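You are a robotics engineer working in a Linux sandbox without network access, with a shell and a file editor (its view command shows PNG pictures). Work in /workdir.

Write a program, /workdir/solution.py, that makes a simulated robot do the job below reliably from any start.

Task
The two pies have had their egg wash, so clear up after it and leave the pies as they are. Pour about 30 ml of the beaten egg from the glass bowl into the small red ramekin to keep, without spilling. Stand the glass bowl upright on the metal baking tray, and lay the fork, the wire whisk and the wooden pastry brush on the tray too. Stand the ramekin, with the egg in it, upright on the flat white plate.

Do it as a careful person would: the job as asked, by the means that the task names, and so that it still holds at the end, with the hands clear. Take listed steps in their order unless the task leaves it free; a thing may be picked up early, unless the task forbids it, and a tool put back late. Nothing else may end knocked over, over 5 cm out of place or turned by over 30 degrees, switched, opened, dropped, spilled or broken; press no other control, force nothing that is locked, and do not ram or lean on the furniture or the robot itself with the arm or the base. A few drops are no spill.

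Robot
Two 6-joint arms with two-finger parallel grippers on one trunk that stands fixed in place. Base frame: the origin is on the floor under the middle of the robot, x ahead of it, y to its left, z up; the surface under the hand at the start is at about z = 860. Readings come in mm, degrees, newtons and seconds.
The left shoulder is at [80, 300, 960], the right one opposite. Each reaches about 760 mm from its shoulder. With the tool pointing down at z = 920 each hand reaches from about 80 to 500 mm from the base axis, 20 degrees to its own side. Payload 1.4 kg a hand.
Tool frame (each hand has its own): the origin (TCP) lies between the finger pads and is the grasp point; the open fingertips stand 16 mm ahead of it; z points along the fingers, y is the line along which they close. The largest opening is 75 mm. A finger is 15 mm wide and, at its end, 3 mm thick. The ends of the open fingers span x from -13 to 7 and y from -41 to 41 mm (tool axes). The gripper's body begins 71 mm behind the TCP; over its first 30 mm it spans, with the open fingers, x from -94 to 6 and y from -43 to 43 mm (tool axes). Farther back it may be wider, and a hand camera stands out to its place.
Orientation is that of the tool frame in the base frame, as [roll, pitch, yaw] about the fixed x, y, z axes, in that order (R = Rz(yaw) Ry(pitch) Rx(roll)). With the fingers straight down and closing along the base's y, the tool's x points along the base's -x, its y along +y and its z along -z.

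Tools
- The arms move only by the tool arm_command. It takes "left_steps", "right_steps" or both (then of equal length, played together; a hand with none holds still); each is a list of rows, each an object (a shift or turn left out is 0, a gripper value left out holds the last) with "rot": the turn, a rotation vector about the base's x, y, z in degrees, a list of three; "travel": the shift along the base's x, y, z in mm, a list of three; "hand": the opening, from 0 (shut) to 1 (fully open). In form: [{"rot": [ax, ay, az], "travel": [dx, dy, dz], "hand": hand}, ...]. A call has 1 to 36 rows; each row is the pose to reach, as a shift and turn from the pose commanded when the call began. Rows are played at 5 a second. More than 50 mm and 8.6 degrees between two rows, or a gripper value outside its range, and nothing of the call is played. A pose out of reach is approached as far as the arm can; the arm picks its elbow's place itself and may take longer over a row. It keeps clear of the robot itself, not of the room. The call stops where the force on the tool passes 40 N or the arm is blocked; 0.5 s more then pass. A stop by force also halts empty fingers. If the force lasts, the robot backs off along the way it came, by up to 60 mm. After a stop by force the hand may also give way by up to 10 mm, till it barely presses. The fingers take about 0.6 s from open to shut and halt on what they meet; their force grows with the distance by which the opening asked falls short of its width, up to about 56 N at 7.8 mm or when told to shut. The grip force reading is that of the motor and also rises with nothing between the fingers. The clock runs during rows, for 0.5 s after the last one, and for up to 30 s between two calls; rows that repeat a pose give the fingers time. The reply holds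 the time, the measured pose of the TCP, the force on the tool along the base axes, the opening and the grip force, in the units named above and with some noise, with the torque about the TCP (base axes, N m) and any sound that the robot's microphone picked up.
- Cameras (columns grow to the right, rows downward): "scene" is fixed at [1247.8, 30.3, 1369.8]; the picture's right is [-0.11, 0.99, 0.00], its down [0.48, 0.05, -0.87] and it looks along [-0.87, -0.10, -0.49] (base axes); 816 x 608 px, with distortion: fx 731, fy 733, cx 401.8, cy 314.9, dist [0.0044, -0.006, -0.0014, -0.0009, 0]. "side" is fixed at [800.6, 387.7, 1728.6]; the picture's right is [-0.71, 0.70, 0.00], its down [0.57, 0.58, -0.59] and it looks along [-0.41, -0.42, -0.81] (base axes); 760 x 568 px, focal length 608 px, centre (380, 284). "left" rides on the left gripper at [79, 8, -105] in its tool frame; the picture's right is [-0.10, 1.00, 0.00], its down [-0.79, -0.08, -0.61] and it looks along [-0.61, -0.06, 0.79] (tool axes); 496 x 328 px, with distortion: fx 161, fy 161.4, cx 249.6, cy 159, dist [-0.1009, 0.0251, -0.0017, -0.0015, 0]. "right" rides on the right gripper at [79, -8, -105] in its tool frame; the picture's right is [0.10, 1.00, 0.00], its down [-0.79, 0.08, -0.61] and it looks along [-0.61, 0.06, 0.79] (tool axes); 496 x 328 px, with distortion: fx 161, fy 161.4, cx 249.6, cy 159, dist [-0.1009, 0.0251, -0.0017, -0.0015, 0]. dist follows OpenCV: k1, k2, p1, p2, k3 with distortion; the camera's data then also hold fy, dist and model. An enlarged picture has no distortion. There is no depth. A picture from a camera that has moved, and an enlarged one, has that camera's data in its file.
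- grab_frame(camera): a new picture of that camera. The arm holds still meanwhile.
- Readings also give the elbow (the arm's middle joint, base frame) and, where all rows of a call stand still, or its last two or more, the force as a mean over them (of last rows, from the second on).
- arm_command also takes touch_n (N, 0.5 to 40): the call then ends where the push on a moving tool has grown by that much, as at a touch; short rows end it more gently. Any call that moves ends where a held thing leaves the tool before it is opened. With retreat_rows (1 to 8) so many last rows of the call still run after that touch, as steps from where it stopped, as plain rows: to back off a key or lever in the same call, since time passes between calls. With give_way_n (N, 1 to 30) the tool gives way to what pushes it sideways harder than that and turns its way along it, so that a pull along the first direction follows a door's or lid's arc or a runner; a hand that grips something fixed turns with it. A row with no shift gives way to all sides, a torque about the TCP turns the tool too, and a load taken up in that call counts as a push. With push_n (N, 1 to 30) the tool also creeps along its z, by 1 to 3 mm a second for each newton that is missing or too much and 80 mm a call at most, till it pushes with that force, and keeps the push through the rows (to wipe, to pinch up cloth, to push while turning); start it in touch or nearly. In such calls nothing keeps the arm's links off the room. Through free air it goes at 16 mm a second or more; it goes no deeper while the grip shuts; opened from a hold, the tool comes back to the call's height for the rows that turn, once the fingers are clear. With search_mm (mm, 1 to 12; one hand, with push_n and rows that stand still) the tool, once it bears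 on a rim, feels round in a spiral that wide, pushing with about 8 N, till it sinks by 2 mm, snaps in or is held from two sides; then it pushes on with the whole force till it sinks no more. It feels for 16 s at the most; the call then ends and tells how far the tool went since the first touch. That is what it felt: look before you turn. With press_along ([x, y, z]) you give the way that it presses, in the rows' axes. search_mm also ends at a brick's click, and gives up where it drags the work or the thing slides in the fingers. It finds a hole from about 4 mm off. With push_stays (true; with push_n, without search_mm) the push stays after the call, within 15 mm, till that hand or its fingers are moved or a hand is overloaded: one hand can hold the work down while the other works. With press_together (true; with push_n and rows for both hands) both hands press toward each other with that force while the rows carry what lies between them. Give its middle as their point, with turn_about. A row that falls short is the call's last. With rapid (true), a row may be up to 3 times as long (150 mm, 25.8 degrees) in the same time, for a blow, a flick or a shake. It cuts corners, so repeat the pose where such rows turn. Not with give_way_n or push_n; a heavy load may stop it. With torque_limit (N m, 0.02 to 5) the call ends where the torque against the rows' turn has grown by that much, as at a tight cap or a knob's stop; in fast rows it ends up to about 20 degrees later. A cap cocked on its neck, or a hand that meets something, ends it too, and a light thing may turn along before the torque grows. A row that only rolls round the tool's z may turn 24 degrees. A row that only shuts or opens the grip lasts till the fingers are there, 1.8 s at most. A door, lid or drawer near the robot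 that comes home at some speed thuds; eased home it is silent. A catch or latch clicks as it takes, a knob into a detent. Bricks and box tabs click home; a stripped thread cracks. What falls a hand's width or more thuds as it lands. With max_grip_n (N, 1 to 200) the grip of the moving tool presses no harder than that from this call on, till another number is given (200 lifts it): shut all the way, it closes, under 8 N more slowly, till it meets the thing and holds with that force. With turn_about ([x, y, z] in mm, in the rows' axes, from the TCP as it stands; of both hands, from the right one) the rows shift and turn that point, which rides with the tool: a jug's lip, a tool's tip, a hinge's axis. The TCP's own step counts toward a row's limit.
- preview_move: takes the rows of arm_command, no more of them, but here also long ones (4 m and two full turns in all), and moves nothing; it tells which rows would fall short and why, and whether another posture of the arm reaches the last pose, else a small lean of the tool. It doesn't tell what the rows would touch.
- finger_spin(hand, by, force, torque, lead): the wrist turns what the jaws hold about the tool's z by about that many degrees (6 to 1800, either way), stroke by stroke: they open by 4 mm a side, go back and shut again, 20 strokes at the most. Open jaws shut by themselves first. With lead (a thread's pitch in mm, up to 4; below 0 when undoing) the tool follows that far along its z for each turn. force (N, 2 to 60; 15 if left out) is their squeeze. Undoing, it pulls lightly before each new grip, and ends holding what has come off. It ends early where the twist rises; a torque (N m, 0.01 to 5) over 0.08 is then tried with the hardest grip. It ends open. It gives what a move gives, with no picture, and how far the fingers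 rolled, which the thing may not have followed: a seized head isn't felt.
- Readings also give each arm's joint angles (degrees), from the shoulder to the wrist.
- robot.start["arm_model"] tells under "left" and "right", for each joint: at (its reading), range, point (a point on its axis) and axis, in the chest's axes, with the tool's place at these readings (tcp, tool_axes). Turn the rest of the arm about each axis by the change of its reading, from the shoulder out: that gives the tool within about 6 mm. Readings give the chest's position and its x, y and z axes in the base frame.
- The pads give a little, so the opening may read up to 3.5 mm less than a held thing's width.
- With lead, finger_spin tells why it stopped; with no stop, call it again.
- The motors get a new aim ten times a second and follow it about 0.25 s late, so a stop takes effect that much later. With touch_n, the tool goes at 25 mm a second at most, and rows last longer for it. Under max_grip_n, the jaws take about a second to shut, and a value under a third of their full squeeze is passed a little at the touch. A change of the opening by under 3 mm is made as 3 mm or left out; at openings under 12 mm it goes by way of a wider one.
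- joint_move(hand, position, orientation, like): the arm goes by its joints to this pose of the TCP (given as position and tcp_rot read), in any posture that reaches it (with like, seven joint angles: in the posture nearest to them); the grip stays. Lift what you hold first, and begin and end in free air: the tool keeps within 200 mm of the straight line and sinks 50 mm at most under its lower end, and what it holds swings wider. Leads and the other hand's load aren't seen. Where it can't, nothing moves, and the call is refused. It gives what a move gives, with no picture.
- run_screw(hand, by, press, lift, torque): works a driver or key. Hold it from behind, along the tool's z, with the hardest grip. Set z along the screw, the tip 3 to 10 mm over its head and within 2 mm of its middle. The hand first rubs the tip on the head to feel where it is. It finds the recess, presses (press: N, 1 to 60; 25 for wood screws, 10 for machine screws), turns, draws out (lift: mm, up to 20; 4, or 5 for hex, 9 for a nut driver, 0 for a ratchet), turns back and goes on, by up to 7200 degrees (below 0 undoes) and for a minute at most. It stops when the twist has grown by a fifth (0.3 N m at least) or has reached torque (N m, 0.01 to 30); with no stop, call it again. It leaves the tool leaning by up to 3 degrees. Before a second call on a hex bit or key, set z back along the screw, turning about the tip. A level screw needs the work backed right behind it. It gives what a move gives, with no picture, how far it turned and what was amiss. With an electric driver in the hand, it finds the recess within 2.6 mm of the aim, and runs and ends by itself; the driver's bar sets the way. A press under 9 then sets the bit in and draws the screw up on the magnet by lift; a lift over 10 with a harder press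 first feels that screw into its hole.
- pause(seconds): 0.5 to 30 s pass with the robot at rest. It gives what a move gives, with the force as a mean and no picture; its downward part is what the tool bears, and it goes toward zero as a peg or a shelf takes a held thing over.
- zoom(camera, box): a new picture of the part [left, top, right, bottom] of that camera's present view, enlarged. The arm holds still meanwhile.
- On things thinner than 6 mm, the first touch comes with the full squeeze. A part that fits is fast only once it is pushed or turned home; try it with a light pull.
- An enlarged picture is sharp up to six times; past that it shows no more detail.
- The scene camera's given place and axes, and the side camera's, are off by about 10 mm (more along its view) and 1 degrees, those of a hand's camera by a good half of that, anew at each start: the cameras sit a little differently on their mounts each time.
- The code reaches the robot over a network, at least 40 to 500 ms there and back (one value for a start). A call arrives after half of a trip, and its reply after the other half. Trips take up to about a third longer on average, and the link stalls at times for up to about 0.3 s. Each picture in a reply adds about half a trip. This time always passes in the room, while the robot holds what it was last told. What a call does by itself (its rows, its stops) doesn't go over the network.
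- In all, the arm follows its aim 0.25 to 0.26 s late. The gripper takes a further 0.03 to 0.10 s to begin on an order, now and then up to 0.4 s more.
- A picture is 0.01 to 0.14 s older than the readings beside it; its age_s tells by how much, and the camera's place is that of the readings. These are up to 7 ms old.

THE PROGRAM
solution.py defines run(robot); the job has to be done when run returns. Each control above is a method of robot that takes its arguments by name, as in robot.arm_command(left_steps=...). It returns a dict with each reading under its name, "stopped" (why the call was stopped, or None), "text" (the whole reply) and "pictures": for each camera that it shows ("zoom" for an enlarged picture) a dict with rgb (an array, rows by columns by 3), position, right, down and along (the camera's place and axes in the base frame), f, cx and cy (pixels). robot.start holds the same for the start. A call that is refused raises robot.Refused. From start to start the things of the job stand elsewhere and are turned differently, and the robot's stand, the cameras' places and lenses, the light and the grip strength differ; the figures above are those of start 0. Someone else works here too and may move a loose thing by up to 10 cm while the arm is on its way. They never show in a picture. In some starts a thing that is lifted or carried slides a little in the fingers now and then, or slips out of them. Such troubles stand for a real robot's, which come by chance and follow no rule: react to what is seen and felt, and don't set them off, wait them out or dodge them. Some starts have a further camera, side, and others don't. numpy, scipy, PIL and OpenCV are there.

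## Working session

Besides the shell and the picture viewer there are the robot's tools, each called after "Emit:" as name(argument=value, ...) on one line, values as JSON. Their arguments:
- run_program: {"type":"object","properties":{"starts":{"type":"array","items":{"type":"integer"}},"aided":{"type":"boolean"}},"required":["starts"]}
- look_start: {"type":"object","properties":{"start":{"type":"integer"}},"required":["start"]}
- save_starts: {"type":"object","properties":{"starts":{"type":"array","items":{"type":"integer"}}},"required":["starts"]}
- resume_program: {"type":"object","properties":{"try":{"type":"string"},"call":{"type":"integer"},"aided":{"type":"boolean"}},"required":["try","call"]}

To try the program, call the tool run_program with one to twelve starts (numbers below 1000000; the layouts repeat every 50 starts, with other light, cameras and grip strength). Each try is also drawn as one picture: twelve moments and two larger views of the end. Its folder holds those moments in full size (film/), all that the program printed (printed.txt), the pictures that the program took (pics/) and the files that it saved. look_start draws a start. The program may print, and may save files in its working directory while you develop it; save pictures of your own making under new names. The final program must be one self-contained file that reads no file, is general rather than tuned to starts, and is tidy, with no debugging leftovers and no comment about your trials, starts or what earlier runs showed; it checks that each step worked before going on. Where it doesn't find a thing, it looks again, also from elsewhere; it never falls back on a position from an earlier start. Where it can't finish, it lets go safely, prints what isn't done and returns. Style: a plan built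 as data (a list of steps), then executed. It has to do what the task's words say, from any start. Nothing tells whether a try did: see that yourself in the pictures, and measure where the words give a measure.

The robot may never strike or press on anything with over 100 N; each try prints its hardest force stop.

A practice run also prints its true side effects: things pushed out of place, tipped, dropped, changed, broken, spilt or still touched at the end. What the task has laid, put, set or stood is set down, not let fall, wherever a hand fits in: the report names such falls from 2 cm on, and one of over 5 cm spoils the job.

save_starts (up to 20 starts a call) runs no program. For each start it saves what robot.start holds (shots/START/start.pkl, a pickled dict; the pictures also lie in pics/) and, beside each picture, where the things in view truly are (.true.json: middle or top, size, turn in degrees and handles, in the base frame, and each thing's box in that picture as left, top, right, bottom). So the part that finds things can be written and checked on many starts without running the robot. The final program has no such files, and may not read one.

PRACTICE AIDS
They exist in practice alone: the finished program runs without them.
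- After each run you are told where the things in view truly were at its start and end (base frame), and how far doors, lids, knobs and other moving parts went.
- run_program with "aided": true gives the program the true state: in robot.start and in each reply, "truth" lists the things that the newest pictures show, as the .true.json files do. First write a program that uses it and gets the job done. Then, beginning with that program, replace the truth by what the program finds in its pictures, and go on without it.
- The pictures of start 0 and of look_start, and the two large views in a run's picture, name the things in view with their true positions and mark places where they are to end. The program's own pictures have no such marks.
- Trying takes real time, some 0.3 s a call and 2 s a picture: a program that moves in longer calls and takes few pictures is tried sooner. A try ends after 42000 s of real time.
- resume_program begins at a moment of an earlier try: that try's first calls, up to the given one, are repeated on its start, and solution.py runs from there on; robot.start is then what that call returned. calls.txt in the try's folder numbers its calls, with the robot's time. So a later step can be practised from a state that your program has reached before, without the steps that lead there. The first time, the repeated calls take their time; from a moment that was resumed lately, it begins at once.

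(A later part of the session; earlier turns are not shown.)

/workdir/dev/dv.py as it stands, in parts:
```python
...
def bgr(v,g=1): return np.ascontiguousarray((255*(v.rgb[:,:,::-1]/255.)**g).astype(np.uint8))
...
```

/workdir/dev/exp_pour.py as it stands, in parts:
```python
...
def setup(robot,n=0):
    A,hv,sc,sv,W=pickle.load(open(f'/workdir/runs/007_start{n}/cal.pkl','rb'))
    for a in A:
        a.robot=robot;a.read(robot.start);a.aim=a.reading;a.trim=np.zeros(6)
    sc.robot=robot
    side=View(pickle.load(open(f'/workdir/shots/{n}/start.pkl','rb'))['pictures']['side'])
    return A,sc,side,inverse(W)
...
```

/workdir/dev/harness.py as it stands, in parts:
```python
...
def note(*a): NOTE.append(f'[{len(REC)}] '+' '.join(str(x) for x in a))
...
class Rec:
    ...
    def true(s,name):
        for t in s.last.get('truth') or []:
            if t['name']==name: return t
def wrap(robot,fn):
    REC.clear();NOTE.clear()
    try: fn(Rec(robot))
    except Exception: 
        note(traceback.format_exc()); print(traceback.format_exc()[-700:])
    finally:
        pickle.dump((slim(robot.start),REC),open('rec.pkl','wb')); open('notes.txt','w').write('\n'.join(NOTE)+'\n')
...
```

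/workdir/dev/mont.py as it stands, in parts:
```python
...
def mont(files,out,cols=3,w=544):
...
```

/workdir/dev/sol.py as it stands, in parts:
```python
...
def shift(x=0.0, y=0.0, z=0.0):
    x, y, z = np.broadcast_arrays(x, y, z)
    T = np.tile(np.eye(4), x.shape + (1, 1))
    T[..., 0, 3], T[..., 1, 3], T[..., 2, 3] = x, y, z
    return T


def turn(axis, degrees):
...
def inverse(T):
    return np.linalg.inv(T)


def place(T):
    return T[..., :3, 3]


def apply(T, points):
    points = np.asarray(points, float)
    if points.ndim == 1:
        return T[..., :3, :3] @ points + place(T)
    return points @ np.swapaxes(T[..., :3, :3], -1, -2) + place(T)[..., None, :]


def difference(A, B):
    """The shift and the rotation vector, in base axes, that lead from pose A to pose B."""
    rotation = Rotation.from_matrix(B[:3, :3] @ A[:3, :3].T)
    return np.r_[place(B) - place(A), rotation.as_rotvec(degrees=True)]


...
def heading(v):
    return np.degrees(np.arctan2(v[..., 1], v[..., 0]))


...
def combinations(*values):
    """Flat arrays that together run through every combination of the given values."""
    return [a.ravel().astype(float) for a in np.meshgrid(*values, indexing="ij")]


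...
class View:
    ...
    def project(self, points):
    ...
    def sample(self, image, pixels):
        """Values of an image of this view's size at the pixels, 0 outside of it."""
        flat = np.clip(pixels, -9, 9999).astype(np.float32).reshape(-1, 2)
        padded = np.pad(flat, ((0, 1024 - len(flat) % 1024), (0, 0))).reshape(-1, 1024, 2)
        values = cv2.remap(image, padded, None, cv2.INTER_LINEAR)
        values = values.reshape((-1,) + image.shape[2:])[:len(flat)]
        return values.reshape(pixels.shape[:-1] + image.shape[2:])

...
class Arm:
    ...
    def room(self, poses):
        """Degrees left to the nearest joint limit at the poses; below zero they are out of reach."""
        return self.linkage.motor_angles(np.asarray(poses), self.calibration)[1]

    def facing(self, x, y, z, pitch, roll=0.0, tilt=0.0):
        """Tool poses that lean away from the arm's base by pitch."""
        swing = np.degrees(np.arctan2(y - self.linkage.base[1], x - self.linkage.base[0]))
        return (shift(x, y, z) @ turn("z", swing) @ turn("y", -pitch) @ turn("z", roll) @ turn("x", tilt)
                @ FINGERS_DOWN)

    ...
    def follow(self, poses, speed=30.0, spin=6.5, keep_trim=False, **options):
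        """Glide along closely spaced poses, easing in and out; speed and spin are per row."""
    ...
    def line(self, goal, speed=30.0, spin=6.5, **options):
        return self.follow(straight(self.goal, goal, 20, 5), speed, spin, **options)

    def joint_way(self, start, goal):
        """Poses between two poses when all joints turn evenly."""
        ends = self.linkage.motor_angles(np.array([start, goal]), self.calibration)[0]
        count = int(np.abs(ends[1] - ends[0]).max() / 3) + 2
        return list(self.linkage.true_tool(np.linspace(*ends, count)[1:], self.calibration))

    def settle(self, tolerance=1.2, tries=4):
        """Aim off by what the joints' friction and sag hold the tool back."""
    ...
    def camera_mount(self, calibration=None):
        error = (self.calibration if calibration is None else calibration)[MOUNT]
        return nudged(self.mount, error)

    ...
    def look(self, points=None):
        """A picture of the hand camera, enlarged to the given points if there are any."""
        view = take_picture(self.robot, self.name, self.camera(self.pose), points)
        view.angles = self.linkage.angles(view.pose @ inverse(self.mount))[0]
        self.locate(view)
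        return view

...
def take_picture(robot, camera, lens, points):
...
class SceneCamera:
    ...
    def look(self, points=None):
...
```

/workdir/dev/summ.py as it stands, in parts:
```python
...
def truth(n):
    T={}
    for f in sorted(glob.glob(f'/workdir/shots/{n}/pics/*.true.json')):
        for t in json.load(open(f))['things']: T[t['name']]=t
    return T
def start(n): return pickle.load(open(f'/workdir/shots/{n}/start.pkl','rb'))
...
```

```bash
cd /workdir && cat dev/exp_survey.py && cat dev/exp_pour.py && cat dev/harness.py && cat solution.py && cat dev/dv.py dev/summ.py dev/mont.py
```

```text
from sol import *; from harness import *
POSES=[(300,300,1000,10,0,0),(330,180,1040,17,0,0),(330,100,980,5,55,0),(400,200,985,12,90,15),(400,220,1070,35,0,-20),(480,100,1040,35,0,20),(400,60,1020,22,-40,0),(560,110,1030,42,25,0),(260,220,1070,25,20,10)]
def survey(robot):
    arms=[Arm(robot,'left'),Arm(robot,'right')]; scene=SceneCamera(robot,arms)
    hv=[]
    for a in arms: a.line(shift(z=75)@a.pose,speed=15)
    for a in arms:
        v=[]
        for x,y,z,p,r,t in POSES:
            g=a.facing(x,y*a.side,z,p,r*a.side,t*a.side)
            w=a.joint_way(a.goal,g); a.follow(w,speed=45,spin=8); v.append(a.look())
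            note(a.name,a.room(g),place(np.array(w))[:,2].min(),difference(a.pose,g))
        a.follow(a.joint_way(a.goal,a.facing(190,a.side*380,1060,30)),speed=45,spin=8)
        hv.append(v)
    sv=[scene.look(np.array(combinations([x-130,x+130],[y-170,y+170],[TABLE_Z])).T) for x,y in ((430,-300),(430,0),(430,300),(680,100))]
    return arms,hv,scene,sv
def main(robot):
    arms,hv,scene,sv=survey(robot)
from sol import *; from harness import *
def setup(robot,n=0):
    A,hv,sc,sv,W=pickle.load(open(f'/workdir/runs/007_start{n}/cal.pkl','rb'))
    for a in A:
        a.robot=robot;a.read(robot.start);a.aim=a.reading;a.trim=np.zeros(6)
    sc.robot=robot
    side=View(pickle.load(open(f'/workdir/shots/{n}/start.pkl','rb'))['pictures']['side'])
    return A,sc,side,inverse(W)
def box(c,r): return np.array(combinations(*[[-r,r]]*3)).T*[1,1,.5]+c
def pinch(r,H,ln,pitch,depth,ahead): return shift(0,r,H)@turn('x',-ln)@shift(ahead,0,-depth)@turn('y',-pitch)@FINGERS_DOWN@shift(-2,0,-16)
BP=np.vstack([ring(r,z,36) for r,z in ((25,0),(32,5),(38,10),(46,20),(51,30),(54,40),(57,54))])
def main(robot):
    (L,R),sc,side,Wi=setup(robot)
    def st(tag):
        b=robot.true('glass bowl');r=robot.true('ramekin')
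        note(tag,robot.last.get('clock'),place(L.pose),L.opening,b and {k:v for k,v in b.items() if k not in('name','size')},r and {k:v for k,v in r.items() if k not in('name','size','foot_top_z')})
    bowl=apply(Wi,robot.true('glass bowl')['centre']);ram=apply(Wi,robot.true('ramekin')['centre'])
    for a in (L,R): a.line(shift(z=90)@a.pose,speed=15)
    R.follow(R.joint_way(R.goal,R.facing(470,-40,1000,25,35)))
    G=pinch(55,55,12,40,22,8)
    yaw=heading(bowl-L.linkage.base)
    T=shift(*bowl[:2],860)@turn('z',yaw)@G
    L.follow(L.joint_way(L.goal,shift(z=70)@T),opening=32);L.settle();L.look()
    L.line(T,speed=10);L.settle();st('down');L.look()
    L.grip(0);st('shut');L.look();sc.look(box(bowl,70))
    L.line(shift(z=62)@T,speed=8);L.settle();L.look();sc.look(box(bowl+[0,0,60],70));st('up')
    d=heading(ram-L.linkage.base)-90+10
    def at(t):
        V=turn('z',d)@turn('y',t)@shift(-57,0,-55)@turn('z',90)
        return shift(*ram[:2],906+10-apply(V,BP)[:,2].min())@turn('z',d)@shift(-8)@turn('z',-d)@V
    for t in (0,20,30,36,40,43,46,48,50,52,54):
        L.line(at(t)@G,speed=15,spin=2);L.settle();robot.pause(seconds=1)
        sc.look(box(ram+[0,25,45],65));R.look(box(ram+[0,15,35],55));take_picture(robot,'side',side,box(ram+[0,20,30],60));st(f'tilt {t} {L.room(at(t)@G):.0f}')
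    L.look()
    for t in (35,15,0): L.line(at(t)@G,speed=15,spin=4)
    L.line(shift(z=62)@T,speed=15);L.line(T,speed=8);L.settle();st('back');L.grip(32);L.line(shift(z=70)@T,speed=10)
    L.follow(L.joint_way(L.goal,L.facing(190,380,1060,30)))
    sc.look(box(ram,50));R.look(box(ram,45));take_picture(robot,'side',side,box(ram,50));take_picture(robot,'side',side,box(bowl,60));st('end')
"""dev-only: records calls, replies and notes"""
import pickle,sys,time,traceback,numpy as np,cv2
np.set_printoptions(suppress=True,precision=1,linewidth=200)
REC=[];NOTE=[]
def note(*a): NOTE.append(f'[{len(REC)}] '+' '.join(str(x) for x in a))
def slim(r):
    r=dict(r)
    r['pictures']={k:dict(p,rgb=cv2.imencode('.png',p['rgb'])[1]) for k,p in (r.get('pictures') or {}).items()}
    return r
def fat(r):
    r=dict(r)
    r['pictures']={k:dict(p,rgb=cv2.imdecode(p['rgb'],1)) for k,p in (r.get('pictures') or {}).items()}
    return r
class Rec:
    def __init__(s,robot): s.r=robot;s.start=robot.start;s.Refused=robot.Refused;s.last=robot.start
    def __getattr__(s,n):
        def f(**kw):
            r=getattr(s.r,n)(**kw); REC.append((n,kw,slim(r))); s.last=r
            if r.get('stopped') or 'out of reach' in r['text'] or 'sound' in r['text'] or 'heard' in r['text']:
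                note('!!',n,r.get('stopped'),[l for l in r['text'].split('\n') if 'reach' in l or 'sound' in l or 'heard' in l])
            return r
        return f
    def true(s,name):
        for t in s.last.get('truth') or []:
            if t['name']==name: return t
def wrap(robot,fn):
    REC.clear();NOTE.clear()
    try: fn(Rec(robot))
    except Exception: 
        note(traceback.format_exc()); print(traceback.format_exc()[-700:])
    finally:
        pickle.dump((slim(robot.start),REC),open('rec.pkl','wb')); open('notes.txt','w').write('\n'.join(NOTE)+'\n')
class Replay:
    class Refused(Exception): pass
        st,s.rec=pickle.load(open(path+'/rec.pkl','rb')); s.start=fat(st); s.i=0; s.last=s.start
    def __getattr__(s,n):
        def f(**kw):
            m,k,r=s.rec[s.i]; s.i+=1
            assert m==n and k.get('camera')==kw.get('camera'),('replay diverged',s.i,m,n)
            s.last=r
            return fat(r)
        return f
    true=Rec.true
import sys; sys.path.insert(0,'/workdir/dev')
import harness, exp_pour as m
def run(robot): harness.wrap(robot,m.main)
"""dev helpers"""
from sol import *; import json,pickle
from harness import *
from mont import mont
def loadview(f):
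    p=json.load(open(f[:-4]+'.json')); p['rgb']=cv2.imread(f)[:,:,::-1]; return View(p)
def drawl(im,uv,col=(0,255,0),closed=True,k=1):
    cv2.polylines(im,[np.round(np.clip((uv+.5)*k-.5,-1e4,1e4)*16).astype(np.int32)],closed,col,1,cv2.LINE_AA,4)
def dots(im,uv,col=(0,255,0),k=1,r=1):
    for u in uv: cv2.circle(im,tuple(np.round(np.clip((u+.5)*k-.5,-1e4,1e4)*16).astype(int)),int(16*r),col,-1,cv2.LINE_AA,4)
def bgr(v,g=1): return np.ascontiguousarray((255*(v.rgb[:,:,::-1]/255.)**g).astype(np.uint8))
SC0=[-5.1,-13.58,-12.78,-1.13,-.66,-.18];SD0=[1.98,-6.53,-10.16,-.23,.25,-.3]
import pickle,json,glob,os,numpy as np
def truth(n):
    T={}
    for f in sorted(glob.glob(f'/workdir/shots/{n}/pics/*.true.json')):
        for t in json.load(open(f))['things']: T[t['name']]=t
    return T
def start(n): return pickle.load(open(f'/workdir/shots/{n}/start.pkl','rb'))
def allstarts(): return sorted(int(x) for x in os.listdir('/workdir/shots') if os.path.exists(f'/workdir/shots/{x}/start.pkl'))
if __name__=='__main__':
  for n in allstarts():
    s=start(n);T=truth(n)
    print(n,list(s['pictures']),s['left_position'],s['right_position'],s['chest position'],s['pictures']['scene']['position'],s['pictures']['scene']['f'],s['pictures']['scene']['rgb'].shape,s['pictures']['left']['f'])
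    for k in ['glass bowl','ramekin','side plate','baking tray','fork','whisk','pastry brush']:
        t=T.get(k)
        if t: print('   ',k,t['centre'],t['size'],t['yaw'],t['tilt'],t['foot_top_z'],t.get('handles',''))
    print('    other',[(k,t.get('centre')) for k,t in T.items() if k not in ['glass bowl','ramekin','side plate','baking tray','fork','whisk','pastry brush','baking sheet']])
import sys,cv2,numpy as np,os
def mont(files,out,cols=3,w=544):
    ims=[]
    for f in files:
        im=cv2.imread(f) if isinstance(f,str) else f
        h=int(w*im.shape[0]/im.shape[1])
        im=cv2.resize(im,(w,h),interpolation=cv2.INTER_AREA if w<im.shape[1] else cv2.INTER_CUBIC)
        if isinstance(f,str): cv2.putText(im,os.path.basename(f)[:-4],(4,16),0,0.5,(0,255,255),1)
        ims.append(im)
    H=max(i.shape[0] for i in ims)
    ims=[np.pad(i,((0,H-i.shape[0]),(0,0),(0,0))) for i in ims]
    while len(ims)%cols: ims.append(ims[0]*0)
    cv2.imwrite(out,np.vstack([np.hstack(ims[i:i+cols]) for i in range(0,len(ims),cols)]),[cv2.IMWRITE_JPEG_QUALITY,92])
if __name__=='__main__':
    mont(sys.argv[3:],'/workdir/view/m.jpg',int(sys.argv[1]),int(sys.argv[2]))
```

View /workdir/start0/pics/000_scene.png

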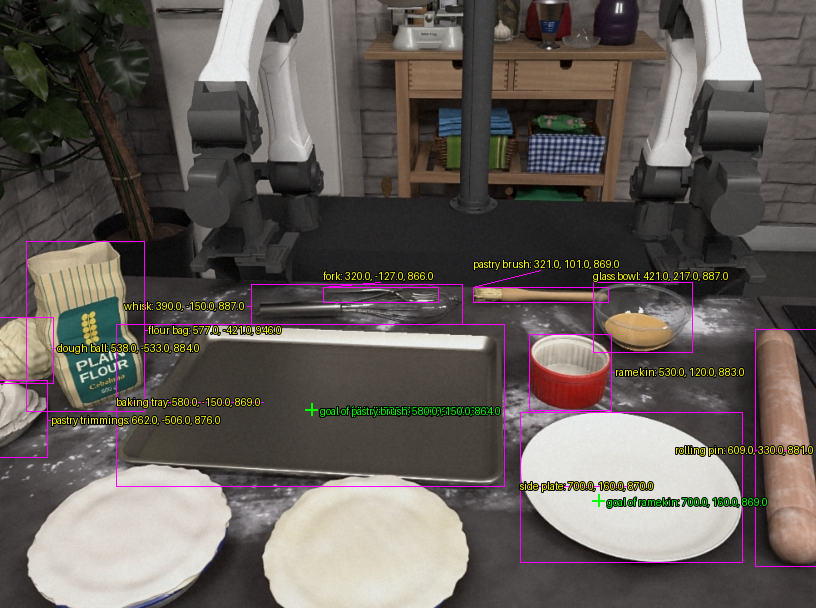

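```bash
cd /workdir && ls runs/008_start0 runs/008_start0/pics | grep -v json | tr '\n' ' '; P=runs/008_start0/pics; python3 dev/mont.py 3 520 $P/084_zoom.png $P/085_zoom.png $P/086_zoom.png $P/152_zoom.png $P/153_zoom.png $P/154_zoom.png
```

```text
runs/008_start0: calls.txt film film.png notes.txt pics printed.txt rec.pkl solution.py  runs/008_start0/pics: 000_left.png 000_right.png 000_scene.png 000_side.png 008_left.png 012_left.png 014_left.png 015_zoom.png 021_left.png 022_zoom.png 031_zoom.png 032_zoom.png 033_zoom.png 042_zoom.png 043_zoom.png 044_zoom.png 052_zoom.png 053_zoom.png 054_zoom.png 063_zoom.png 064_zoom.png 065_zoom.png 073_zoom.png 074_zoom.png 075_zoom.png 084_zoom.png 085_zoom.png 086_zoom.png 094_zoom.png 095_zoom.png 096_zoom.png 104_zoom.png 106_zoom.png 107_zoom.png 114_zoom.png 115_zoom.png 116_zoom.png 124_zoom.png 125_zoom.png 126_zoom.png 133_zoom.png 134_zoom.png 135_zoom.png 136_left.png 152_zoom.png 153_zoom.png 154_zoom.png 155_zoom.png 
```

View /workdir/view/m.jpg

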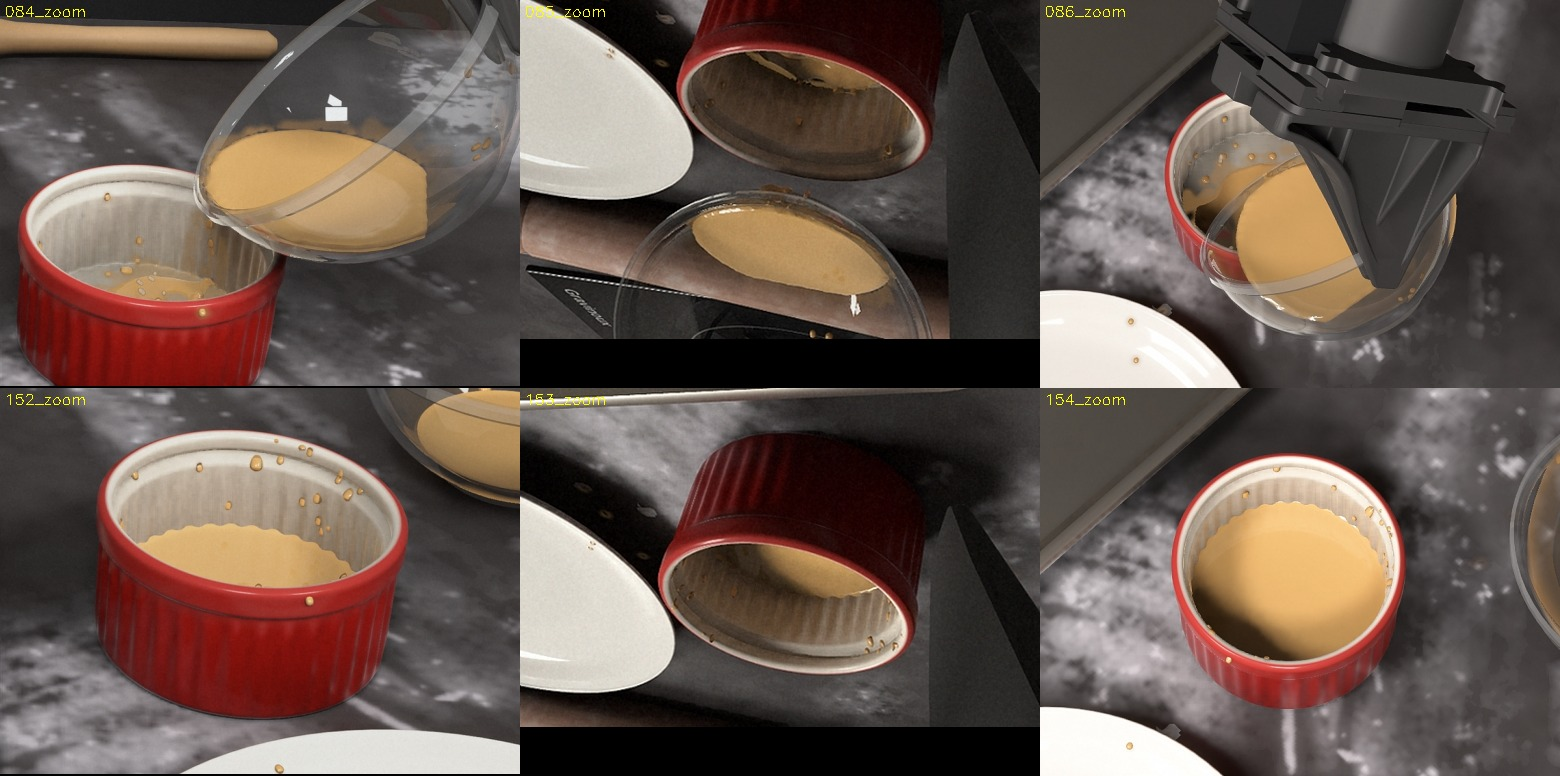

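```bash
cd /workdir && P=runs/008_start0/pics; python3 dev/mont.py 2 744 $P/008_left.png $P/014_left.png $P/021_left.png $P/136_left.png; cat runs/008_start0/notes.txt | cut -c1-260; python3 -c "
import pickle;s=pickle.load(open('shots/0/start.pkl','rb'));print(s['arm_model']['left']['range'],s['arm_model']['right']['range'])"
```

```text
[8] down 17.0 [427.3 276.5 906.6] 31.6 {'centre': [421.0, 217.0, 887.0], 'yaw': 90.0, 'tilt': 0, 'foot_top_z': [860.0, 915.0]} {'centre': [530.0, 120.0, 883.0], 'yaw': 90.0, 'tilt': 0}
[10] shut 18.7 [428.  274.6 907.9] 3.8 {'centre': [425.0, 216.0, 888.0], 'yaw': 93.0, 'tilt': 1, 'foot_top_z': [859.0, 916.0]} {'centre': [530.0, 120.0, 883.0], 'yaw': 90.0, 'tilt': 0}
[18] up None [427.4 277.2 968.9] 3.8 {'centre': [425.0, 220.0, 946.0], 'yaw': 93.0, 'tilt': 3, 'foot_top_z': [916.0, 976.0]} {'centre': [530.0, 120.0, 883.0], 'yaw': 90.0, 'tilt': 0}
[27] tilt 0 33 None [547.1 243.3 962.3] 3.8 {'centre': [546.0, 187.0, 940.0], 'yaw': 95.0, 'tilt': 3, 'foot_top_z': [910.0, 970.0]} {'centre': [530.0, 120.0, 883.0], 'yaw': 90.0, 'tilt': 0}
[36] tilt 20 31 None [545.9 240.4 985. ] 3.8 {'centre': [546.0, 193.0, 946.0], 'yaw': 96.0, 'tilt': 22, 'foot_top_z': [895.0, 997.0]} {'centre': [530.0, 120.0, 883.0], 'yaw': 90.0, 'tilt': 0}
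[45] tilt 30 31 None [545.1 233.2 995.6] 3.8 {'centre': [546.0, 192.0, 950.0], 'yaw': 97.0, 'tilt': 32, 'foot_top_z': [890.0, 1010.0]} {'centre': [530.0, 120.0, 883.0], 'yaw': 90.0, 'tilt': 0}
[54] tilt 36 31 None [544.1 228.  998.3] 3.8 {'centre': [546.0, 192.0, 950.0], 'yaw': 99.0, 'tilt': 38, 'foot_top_z': [885.0, 1015.0]} {'centre': [530.0, 120.0, 883.0], 'yaw': 90.0, 'tilt': 0}
[63] tilt 40 31 None [ 543.3  223.6 1002.2] 3.8 {'centre': [546.0, 191.0, 952.0], 'yaw': 99.0, 'tilt': 42, 'foot_top_z': [885.0, 1019.0]} {'centre': [530.0, 120.0, 883.0], 'yaw': 90.0, 'tilt': 0}
[72] tilt 43 31 None [ 542.3  220.2 1005.4] 3.8 {'centre': [546.0, 190.0, 954.0], 'yaw': 100.0, 'tilt': 45, 'foot_top_z': [885.0, 1022.0]} {'centre': [530.0, 120.0, 883.0], 'yaw': 90.0, 'tilt': 0}
[81] tilt 46 30 None [ 540.7  216.8 1005.4] 3.8 {'centre': [545.0, 190.0, 953.0], 'yaw': 101.0, 'tilt': 49, 'foot_top_z': [883.0, 1023.0]} {'centre': [530.0, 120.0, 883.0], 'yaw': 90.0, 'tilt': 0}
[90] tilt 48 30 None [ 541.9  213.9 1007.5] 3.8 {'centre': [546.0, 188.0, 955.0], 'yaw': 102.0, 'tilt': 50, 'foot_top_z': [884.0, 1025.0]} {'centre': [530.0, 120.0, 883.0], 'yaw': 90.0, 'tilt': 0}
[98] tilt 50 30 None [ 540.   211.8 1008.9] 3.8 {'centre': [544.0, 188.0, 955.0], 'yaw': 103.0, 'tilt': 52, 'foot_top_z': [884.0, 1027.0]} {'centre': [530.0, 120.0, 883.0], 'yaw': 90.0, 'tilt': 0}
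[107] tilt 52 30 None [ 539.1  208.8 1008.6] 3.8 {'centre': [544.0, 187.0, 955.0], 'yaw': 104.0, 'tilt': 54, 'foot_top_z': [882.0, 1027.0]} {'centre': [530.0, 120.0, 883.0], 'yaw': 90.0, 'tilt': 0}
[115] tilt 54 30 None [ 539.4  206.4 1011. ] 3.8 {'centre': [545.0, 187.0, 956.0], 'yaw': 105.0, 'tilt': 56, 'foot_top_z': [883.0, 1029.0]} {'centre': [530.0, 120.0, 883.0], 'yaw': 90.0, 'tilt': 0}
[125] back 135.5 [428.8 276.1 908.2] 3.8 {'centre': [426.0, 218.0, 888.0], 'yaw': 93.0, 'tilt': 1, 'foot_top_z': [859.0, 917.0]} {'centre': [530.0, 120.0, 883.0], 'yaw': 90.0, 'tilt': 0}
[132] end None [ 192.   380.5 1058.5] 31.6 {'centre': [427.0, 219.0, 887.0], 'yaw': 93.0, 'tilt': 0, 'foot_top_z': [860.0, 915.0]} {'centre': [530.0, 120.0, 883.0], 'yaw': 90.0, 'tilt': 0}
[[-148.0, 173.0], [-88.0, 118.0], [0.0, 0.0], [2.0, 175.0], [-88.0, 88.0], [2.0, 178.0], [-118.0, 118.0]] [[-148.0, 173.0], [-88.0, 118.0], [0.0, 0.0], [2.0, 175.0], [-88.0, 88.0], [2.0, 178.0], [-118.0, 118.0]]
```

View /workdir/view/m.jpg

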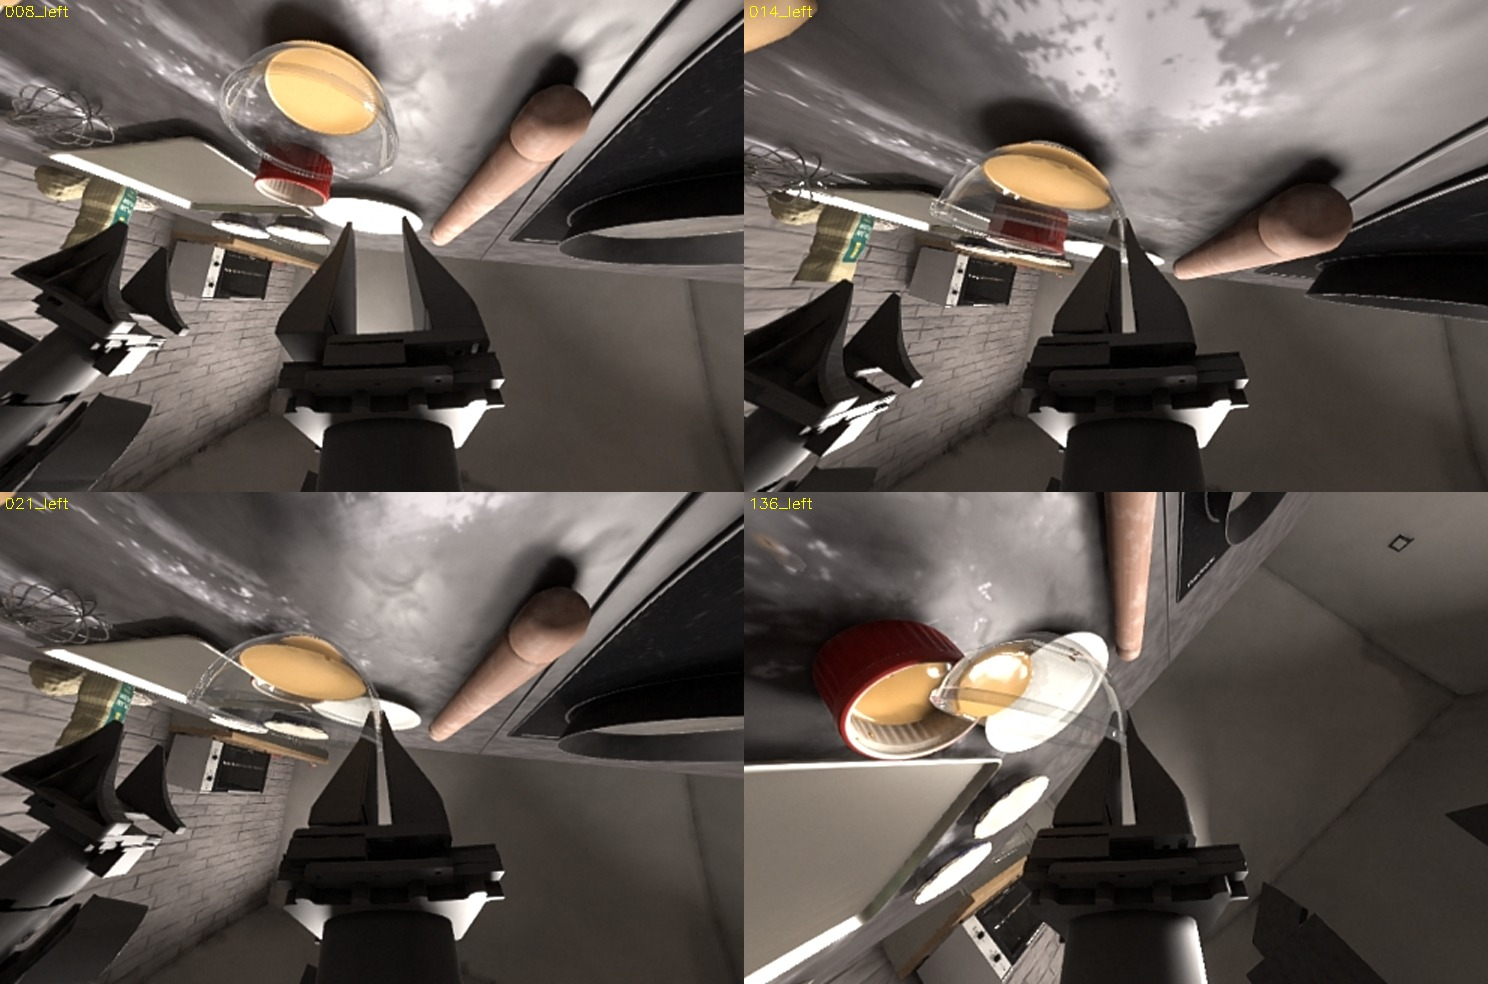

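```bash
cd /workdir && cat > dev/exp_model.py <<'E'
from sol import *; from harness import *
from exp_pour import setup,box
def vantage(a,c):
    for p in range(0,75,5):
        T=a.facing(*c,p); T=shift(*(c-place(T@a.camera_mount())))@T
        if a.room(T)>6: return T
    raise Exception('no vantage %s'%c)
def main(robot):
    (L,R),sc,side,Wi=setup(robot)
    tr={n:robot.true(n) for n in ('glass bowl','ramekin','fork','whisk','pastry brush','side plate','baking tray')}
    C={n:apply(Wi,t['centre']) for n,t in tr.items()}
    out={}
    for a in (L,R): a.line(shift(z=110)@a.pose,speed=15)
    def shots(a,n,half,offs):
        for o in offs:
            a.follow(a.joint_way(a.goal,vantage(a,C[n]+o)));
            P=np.array(combinations(*[[-h,h] for h in half])).T+C[n]
            out.setdefault(n,[]).append((a.look(),a.look(P)))
    shots(R,'fork',(30,100,8),[(0,0,240),(-130,0,190),(-40,-90,220)])
    shots(R,'whisk',(45,160,30),[(-20,0,250),(-170,0,200),(-80,-100,240)])
    R.follow(R.joint_way(R.goal,R.facing(190,-380,1060,30)))
    shots(L,'pastry brush',(25,105,10),[(0,0,240),(-130,0,190),(-40,90,220)])
    shots(L,'glass bowl',(60,60,28),[(-10,0,240),(-150,0,190),(-60,120,200)])
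    shots(L,'ramekin',(46,46,24),[(-100,30,210),(-170,40,170),(-110,130,200)])
    shots(L,'side plate',(105,105,10),[(-220,50,210),(-300,100,160)])
    L.follow(L.joint_way(L.goal,L.facing(190,380,1060,30)))
    for n,half in (('fork',(30,100,8)),('whisk',(45,160,30)),('pastry brush',(25,105,10)),('glass bowl',(60,60,28)),('ramekin',(46,46,24)),('side plate',(105,105,10))):
        P=np.array(combinations(*[[-h,h] for h in half])).T+C[n]
        out[n].append((sc.look(P),take_picture(robot,'side',side,P)))
    pickle.dump(out,open('model.pkl','wb'))
    # contact with the table
    def press(a,x,y,pitch,zs):
        T=lambda z:a.facing(x,y,z,pitch)@shift(-4,0,-16)
        a.follow(a.joint_way(a.goal,T(950)),opening=28);a.line(T(zs[0]),speed=10);a.settle()
        for z in zs:
            ok=a.line(T(z),speed=5,keep_trim=True)
            note('press',pitch,z,apply(a.pose,[4,0,16]),difference(T(z),a.pose)[3:],robot.last[a.name+'_force'],robot.last[a.name+'_wrist_torque'])
            if not ok or robot.last[a.name+'_force'][2]>25: break
        a.line(T(960),speed=10)
    press(R,330,-350,0,np.arange(876,843,-3))
    press(R,450,-325,50,np.arange(900,855,-4))
    press(R,470,-325,65,np.arange(930,870,-4))
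E
cat > solution.py <<'E'
import sys; sys.path.insert(0,'/workdir/dev')
import harness, exp_model as m
def run(robot): harness.wrap(robot,m.main)
E
```

```text
(no output)
```

Emit:
run_program(starts=[0], aided=true)

```text
start 0: the program ran to its end; ended at 143 s after 117 calls; force stops 0; side effects: none; picture: runs/009_start0/film.png
truly, at the start (base frame, mm): glass bowl middle [421.0, 217.0, 887.0], turned 90.0 degrees; ramekin middle [530.0, 120.0, 883.0], turned 90.0 degrees; baking sheet top [580.0, -150.0, 864.0], turned 90.0 degrees; fork middle [320.0, -127.0, 866.0], turned 83.0 degrees; whisk middle [390.0, -150.0, 887.0], turned 90.0 degrees; pastry brush middle [321.0, 101.0, 869.0], turned -87.0 degrees; side plate middle [700.0, 160.0, 870.0], turned 90.0 degrees; flour bag middle [577.0, -421.0, 946.0], turned 134.0 degrees; rolling pin middle [609.0, 330.0, 881.0], turned -15.0 degrees; baking tray middle [580.0, -150.0, 869.0], turned 90.0 degrees; dough ball middle [538.0, -533.0, 884.0]; pastry trimmings middle [662.0, -506.0, 876.0]
truly, at the end (base frame, mm): glass bowl middle [419.0, 221.0, 887.0], turned 100.0 degrees; ramekin middle [530.0, 120.0, 883.0], turned 90.0 degrees; baking sheet top [578.0, -150.0, 864.0], turned 89.0 degrees; fork middle [320.0, -127.0, 866.0], turned 83.0 degrees; whisk middle [390.0, -150.0, 887.0], turned 90.0 degrees; pastry brush middle [321.0, 101.0, 869.0], turned -87.0 degrees; side plate middle [700.0, 160.0, 870.0], turned 90.0 degrees; flour bag middle [577.0, -421.0, 946.0], turned 134.0 degrees; dough ball middle [538.0, -533.0, 884.0]; baking tray middle [578.0, -150.0, 869.0], turned 89.0 degrees; pastry trimmings middle [662.0, -506.0, 876.0]; meat pie middle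 [820.0, -270.0, 881.0], turned 90.0 degrees
```

```bash
cd /workdir && cat runs/009_start0/notes.txt | cut -c1-200; cd dev; python3 - <<'E'
from dv import *
o=pickle.load(open('../runs/009_start0/model.pkl','rb'))
mont([bgr(v[1]) for n in ('fork','whisk','pastry brush') for v in o[n][:3]],'../view/m.jpg',3,620)
E
```

```text
[71] press 0 876 [ 330.4 -350.2  876.6] [ 0.1 -0.3  0.1] [-0.1, -0.4, 1.2] [0.03, 0.03, -0.02]
[72] press 0 873 [ 331.  -350.1  873.7] [ 0.1 -0.1  0.1] [3.2, -1.1, 1.8] [0.06, 0.03, 0.04]
[73] press 0 870 [ 330.4 -349.9  871.1] [ 0.1 -0.2  0.1] [0.9, -0.7, 1.4] [0.05, 0.01, 0.04]
[74] press 0 867 [ 330.1 -349.6  868.8] [ 0.1 -0.2  0.1] [0.3, -1.3, 0.9] [0.03, 0.02, 0.02]
[75] press 0 864 [ 330.2 -349.9  864.9] [ 0.1 -0.1  0.1] [-0.8, 0.0, 1.8] [0.03, 0.05, 0.0]
[76] press 0 861 [ 330.7 -350.1  861. ] [ 0.1 -0.1  0.1] [-0.4, -0.4, 2.0] [0.02, 0.01, -0.01]
[77] press 0 858 [ 331.2 -349.9  859.5] [ 0.1 -0.3  0.1] [0.0, -0.7, 2.2] [0.03, -0.05, 0.04]
[78] press 0 855 [ 331.2 -350.4  859.3] [ 0.1 -0.3  0.1] [0.5, -1.1, 4.6] [0.04, 0.01, -0.03]
[79] press 0 852 [ 331.3 -350.   859. ] [-0.  -0.3  0.1] [1.3, -0.6, 7.9] [0.0, 0.1, 0.02]
[80] press 0 849 [ 331.4 -350.3  858.8] [-0.  -0.3  0.1] [1.7, -0.5, 8.0] [-0.04, 0.08, 0.01]
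[81] press 0 846 [ 331.4 -350.1  858.5] [-0.1 -0.3  0.1] [2.3, -0.2, 11.2] [-0.01, 0.16, 0.05]
[86] press 50 900 [ 450.4 -325.   899.3] [-0.1 -0.  -0. ] [-0.4, 0.1, 1.1] [-0.01, 0.01, 0.06]
[87] press 50 896 [ 450.4 -325.   896. ] [-0.1  0.1 -0. ] [0.7, -0.6, 2.3] [0.01, 0.06, 0.04]
[88] press 50 892 [ 450.5 -325.1  891.3] [-0.1  0.1 -0. ] [0.4, -0.4, 0.8] [0.03, 0.06, 0.0]
[89] press 50 888 [ 450.8 -325.3  887.2] [-0.1  0.2 -0. ] [-1.4, -0.1, 1.8] [0.03, 0.09, 0.0]
[90] press 50 884 [ 450.7 -325.   883.4] [-0.1  0.2 -0. ] [-0.8, -1.6, 2.3] [0.02, 0.09, 0.02]
[91] press 50 880 [ 450.9 -325.1  880.1] [-0.1  0.1 -0. ] [0.3, -1.0, 2.6] [0.04, 0.07, 0.0]
[92] press 50 876 [ 452.3 -325.2  877.1] [-0.2 -0.4 -0.1] [-1.0, -0.3, 2.9] [0.01, 0.1, -0.01]
[93] press 50 872 [ 454.9 -325.4  875.4] [-0.2 -1.  -0. ] [-2.6, 0.1, 2.2] [0.04, 0.09, -0.03]
[94] press 50 868 [ 457.1 -325.3  874. ] [-0.2 -1.5 -0.1] [-0.7, -1.4, 2.5] [0.05, -0.04, -0.01]
[95] press 50 864 [ 458.8 -325.3  872.4] [-0.2 -2.1 -0.1] [0.1, -1.0, 3.2] [0.0, -0.03, 0.01]
[96] press 50 860 [ 460.5 -325.1  871. ] [-0.3 -2.6 -0.1] [-0.6, -0.9, 4.5] [0.03, 0.09, 0.02]
[97] press 50 856 [ 462.8 -325.8  869.3] [-0.3 -3.3 -0.1] [-0.4, -0.2, 5.7] [0.06, 0.12, -0.03]
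[102] press 65 930 [ 469.8 -325.1  930.4] [ 0.1 -0.   0.2] [-0.6, 0.3, 1.4] [0.0, 0.05, -0.02]
[103] press 65 926 [ 470.5 -324.7  926.5] [ 0.1 -0.   0.2] [-0.3, 0.5, 2.5] [0.0, 0.09, -0.03]
[104] press 65 922 [ 470.2 -324.5  922.8] [ 0.1 -0.   0.2] [0.2, -0.2, 1.8] [0.0, 0.03, 0.01]
[105] press 65 918 [ 470.4 -324.8  918.9] [ 0.1 -0.   0.2] [-1.2, 0.2, 2.2] [0.0, 0.05, -0.03]
[106] press 65 914 [ 470.4 -325.1  915. ] [ 0.1 -0.1  0.2] [-0.8, 0.4, 2.5] [0.01, 0.07, -0.04]
[107] press 65 910 [ 470.3 -324.5  909.5] [0.  0.2 0.2] [-0.9, -0.1, 1.8] [0.02, 0.01, 0.01]
[108] press 65 906 [ 470.7 -324.4  906.9] [0.  0.  0.2] [-0.2, -1.1, 3.1] [0.02, 0.06, 0.01]
[109] press 65 902 [ 471.5 -324.   902.7] [0.  0.1 0.2] [0.2, 0.2, 2.6] [0.0, 0.07, 0.02]
[110] press 65 898 [ 470.4 -324.   898.2] [0.1 0.2 0.3] [0.2, 0.2, 2.7] [-0.01, 0.07, 0.03]
[111] press 65 894 [ 471.3 -324.   894.7] [0.1 0.1 0.3] [0.1, -0.6, 3.5] [0.0, 0.02, 0.03]
[112] press 65 890 [ 470.9 -324.2  890.4] [0.  0.1 0.2] [-1.1, -1.2, 3.8] [0.06, 0.56, 0.03]
[113] press 65 886 [ 470.9 -324.4  890.2] [ 0.  -0.   0.3] [-3.3, -0.9, 10.6] [0.2, 1.95, 0.13]
[114] press 65 882 [ 470.9 -324.5  889.7] [-0.  -0.   0.3] [-6.1, 0.5, 17.9] [0.33, 3.19, 0.15]
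[115] press 65 878 [ 470.9 -324.5  889.3] [ 0.  -0.   0.4] [-7.9, -0.2, 21.9] [0.41, 4.08, 0.16]
[116] press 65 874 [ 471.  -324.5  888.9] [-0.  -0.1  0.3] [-11.7, 0.2, 28.0] [0.49, 5.21, 0.11]
```

View /workdir/view/m.jpg

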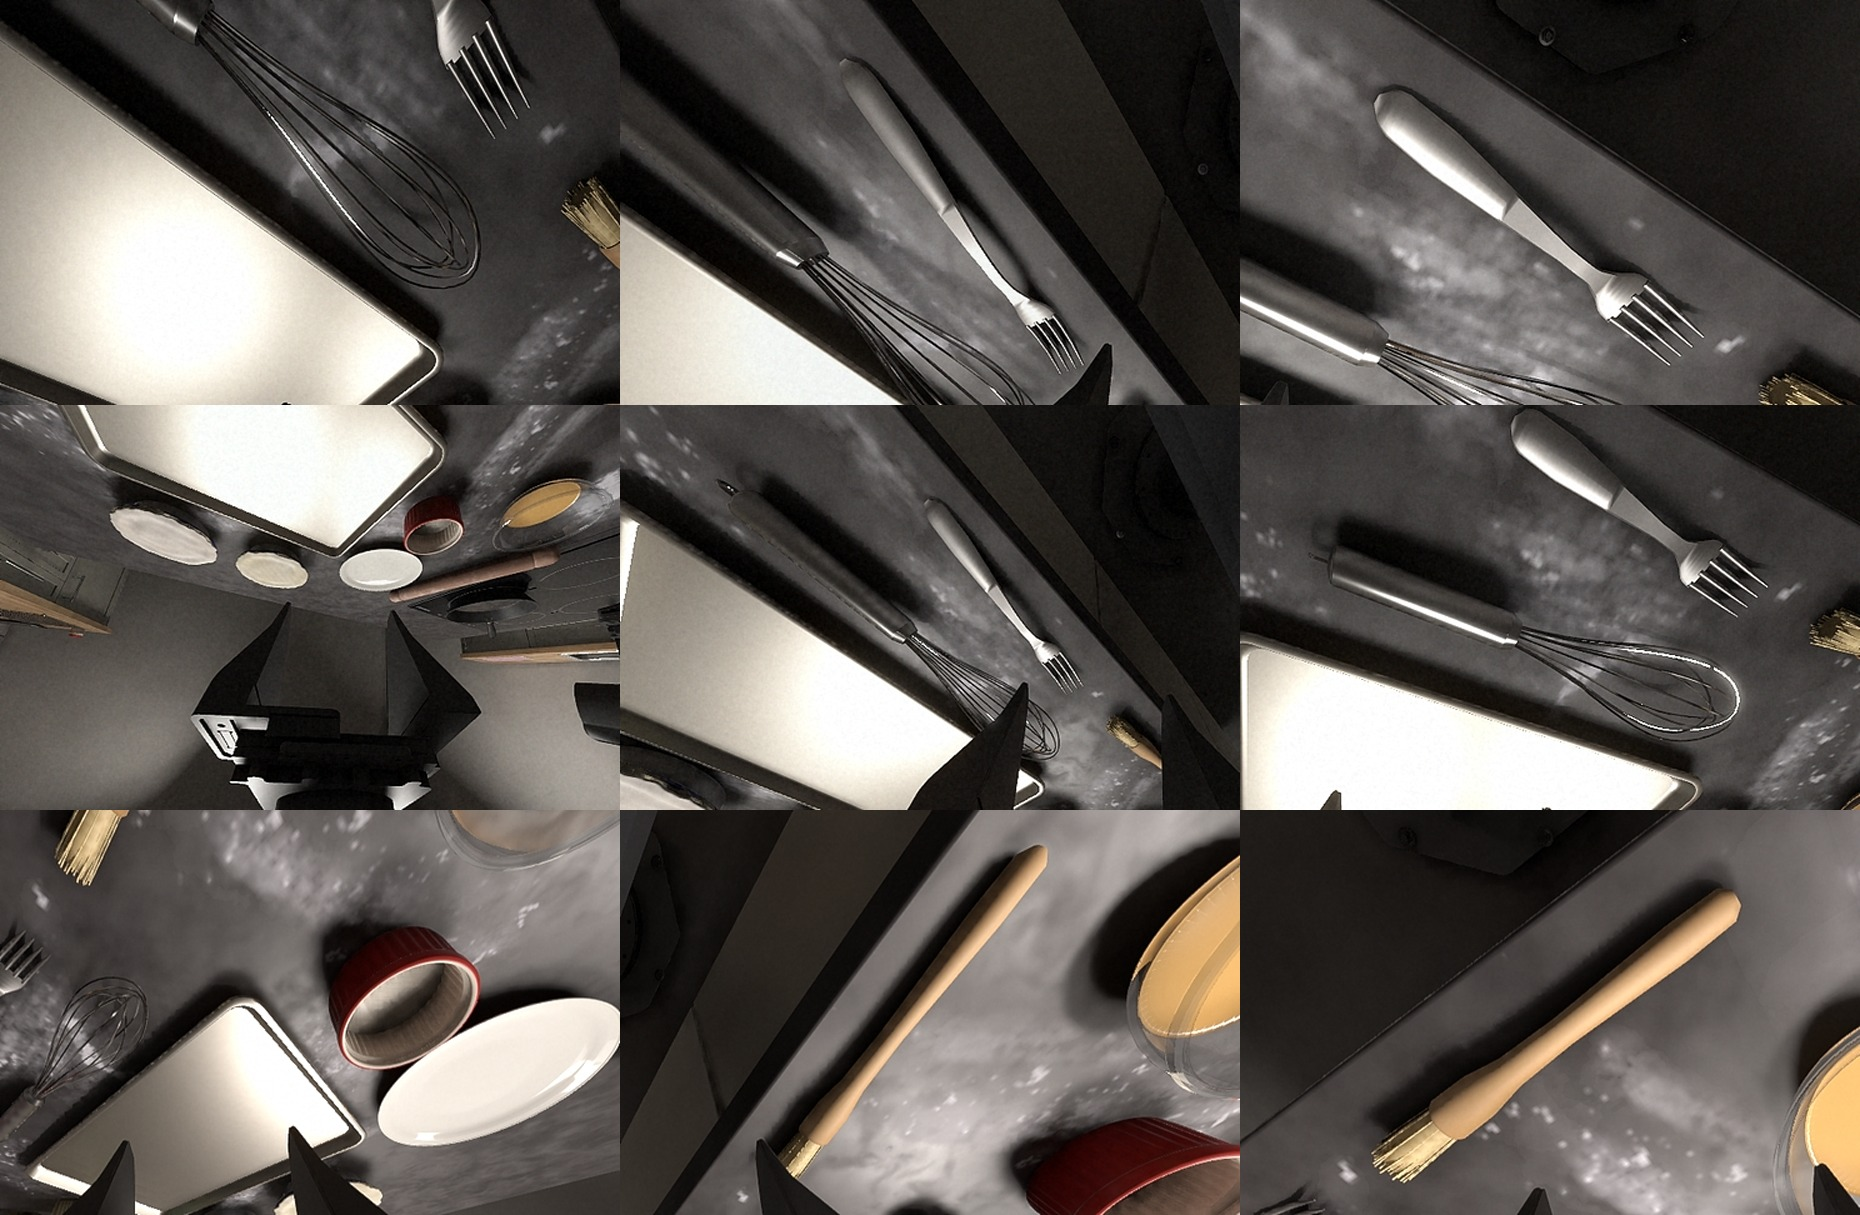

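```bash
cd /workdir/dev; cat > t_rect.py <<'E'
from dv import *
from summ import truth
o=pickle.load(open('../runs/009_start0/model.pkl','rb'))
A,hv,sc,sv,W=pickle.load(open('../runs/007_start0/cal.pkl','rb'));Wi=inverse(W);T=truth(0)
def frame(n):
    c=apply(Wi,T[n]['centre']); return shift(c[0],c[1],860)@turn('z',T[n]['yaw']+heading(Wi[:3,0]))
def rect(v,F,hx,hy,zf,k):
    x,y=np.meshgrid(np.arange(-hx,hx,1/k),np.arange(hy,-hy,-1/k))
    im=np.ascontiguousarray(v.sample(bgr(v,.6),v.project(apply(F,np.dstack([x,y,zf(x)])))))
    for t in range(-hx//10*10,hx,10):
        u=int((t+hx)*k);cv2.line(im,(u,0),(u,8),(0,255,0),1)
        if t%20==0:cv2.putText(im,str(t),(u-12,22),0,.4,(0,255,0))
        for s in range(-hy//10*10,hy,10): cv2.circle(im,(u,int((hy-s)*k)),1,(0,255,0),-1)
    return im
if __name__=='__main__':
  ims=[rect(o['fork'][i][1],frame('fork'),100,20,lambda x:x*0+6,8) for i in (1,2)]
  ims+=[rect(o['whisk'][i][1],frame('whisk'),160,36,lambda x:14+(x+80)*.07,5) for i in (2,)]
  ims+=[rect(o['fork'][0][1],frame('whisk'),160,36,lambda x:14+(x+80)*.07,5)]
  ims+=[rect(o['pastry brush'][i][1],frame('pastry brush'),100,18,lambda x:x*0+9,8) for i in (2,)]
  cv2.imwrite('../view/m.jpg',np.vstack(ims))
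  for n in ('fork','whisk','pastry brush'): print(T[n],[apply(inverse(frame(n)),place(v[1].pose)) for v in o[n]])
E
python3 t_rect.py
```

```text
{'name': 'fork', 'centre': [320.0, -127.0, 866.0], 'size': [170.0, 24.0, 12.0], 'yaw': 83.0, 'tilt': 0, 'foot_top_z': [860.0, 872.0], 'box': [343, 224, 405, 283]} [array([ -2.2,   0.2, 248.3]), array([-14.6, 127.8, 195.2]), array([-94. ,  30.4, 226.6]), array([ 561.9, -419.9,  868.6])]
{'name': 'whisk', 'centre': [390.0, -150.0, 887.0], 'size': [289.0, 56.0, 53.0], 'yaw': 90.0, 'tilt': 0, 'foot_top_z': [860.0, 913.0], 'handles': [[392.0, -230.0, 874.0]], 'box': [281, 220, 395, 307]} [array([ -1.5,  21.5, 278.7]), array([  1.3, 166.6, 224.3]), array([-99.5,  82.1, 268.2]), array([ 529.5, -415.3,  868.6])]
{'name': 'pastry brush', 'centre': [321.0, 101.0, 869.0], 'size': [185.0, 19.0, 20.0], 'yaw': -87.0, 'tilt': 18, 'foot_top_z': [853.0, 884.0], 'box': [422, 291, 516, 362]} [array([ -2. ,  -0.2, 250.6]), array([  -7.2, -129.2,  197.9]), array([-91.8, -36.8, 227.5]), array([-252.8,  498.2,  868.6])]
```

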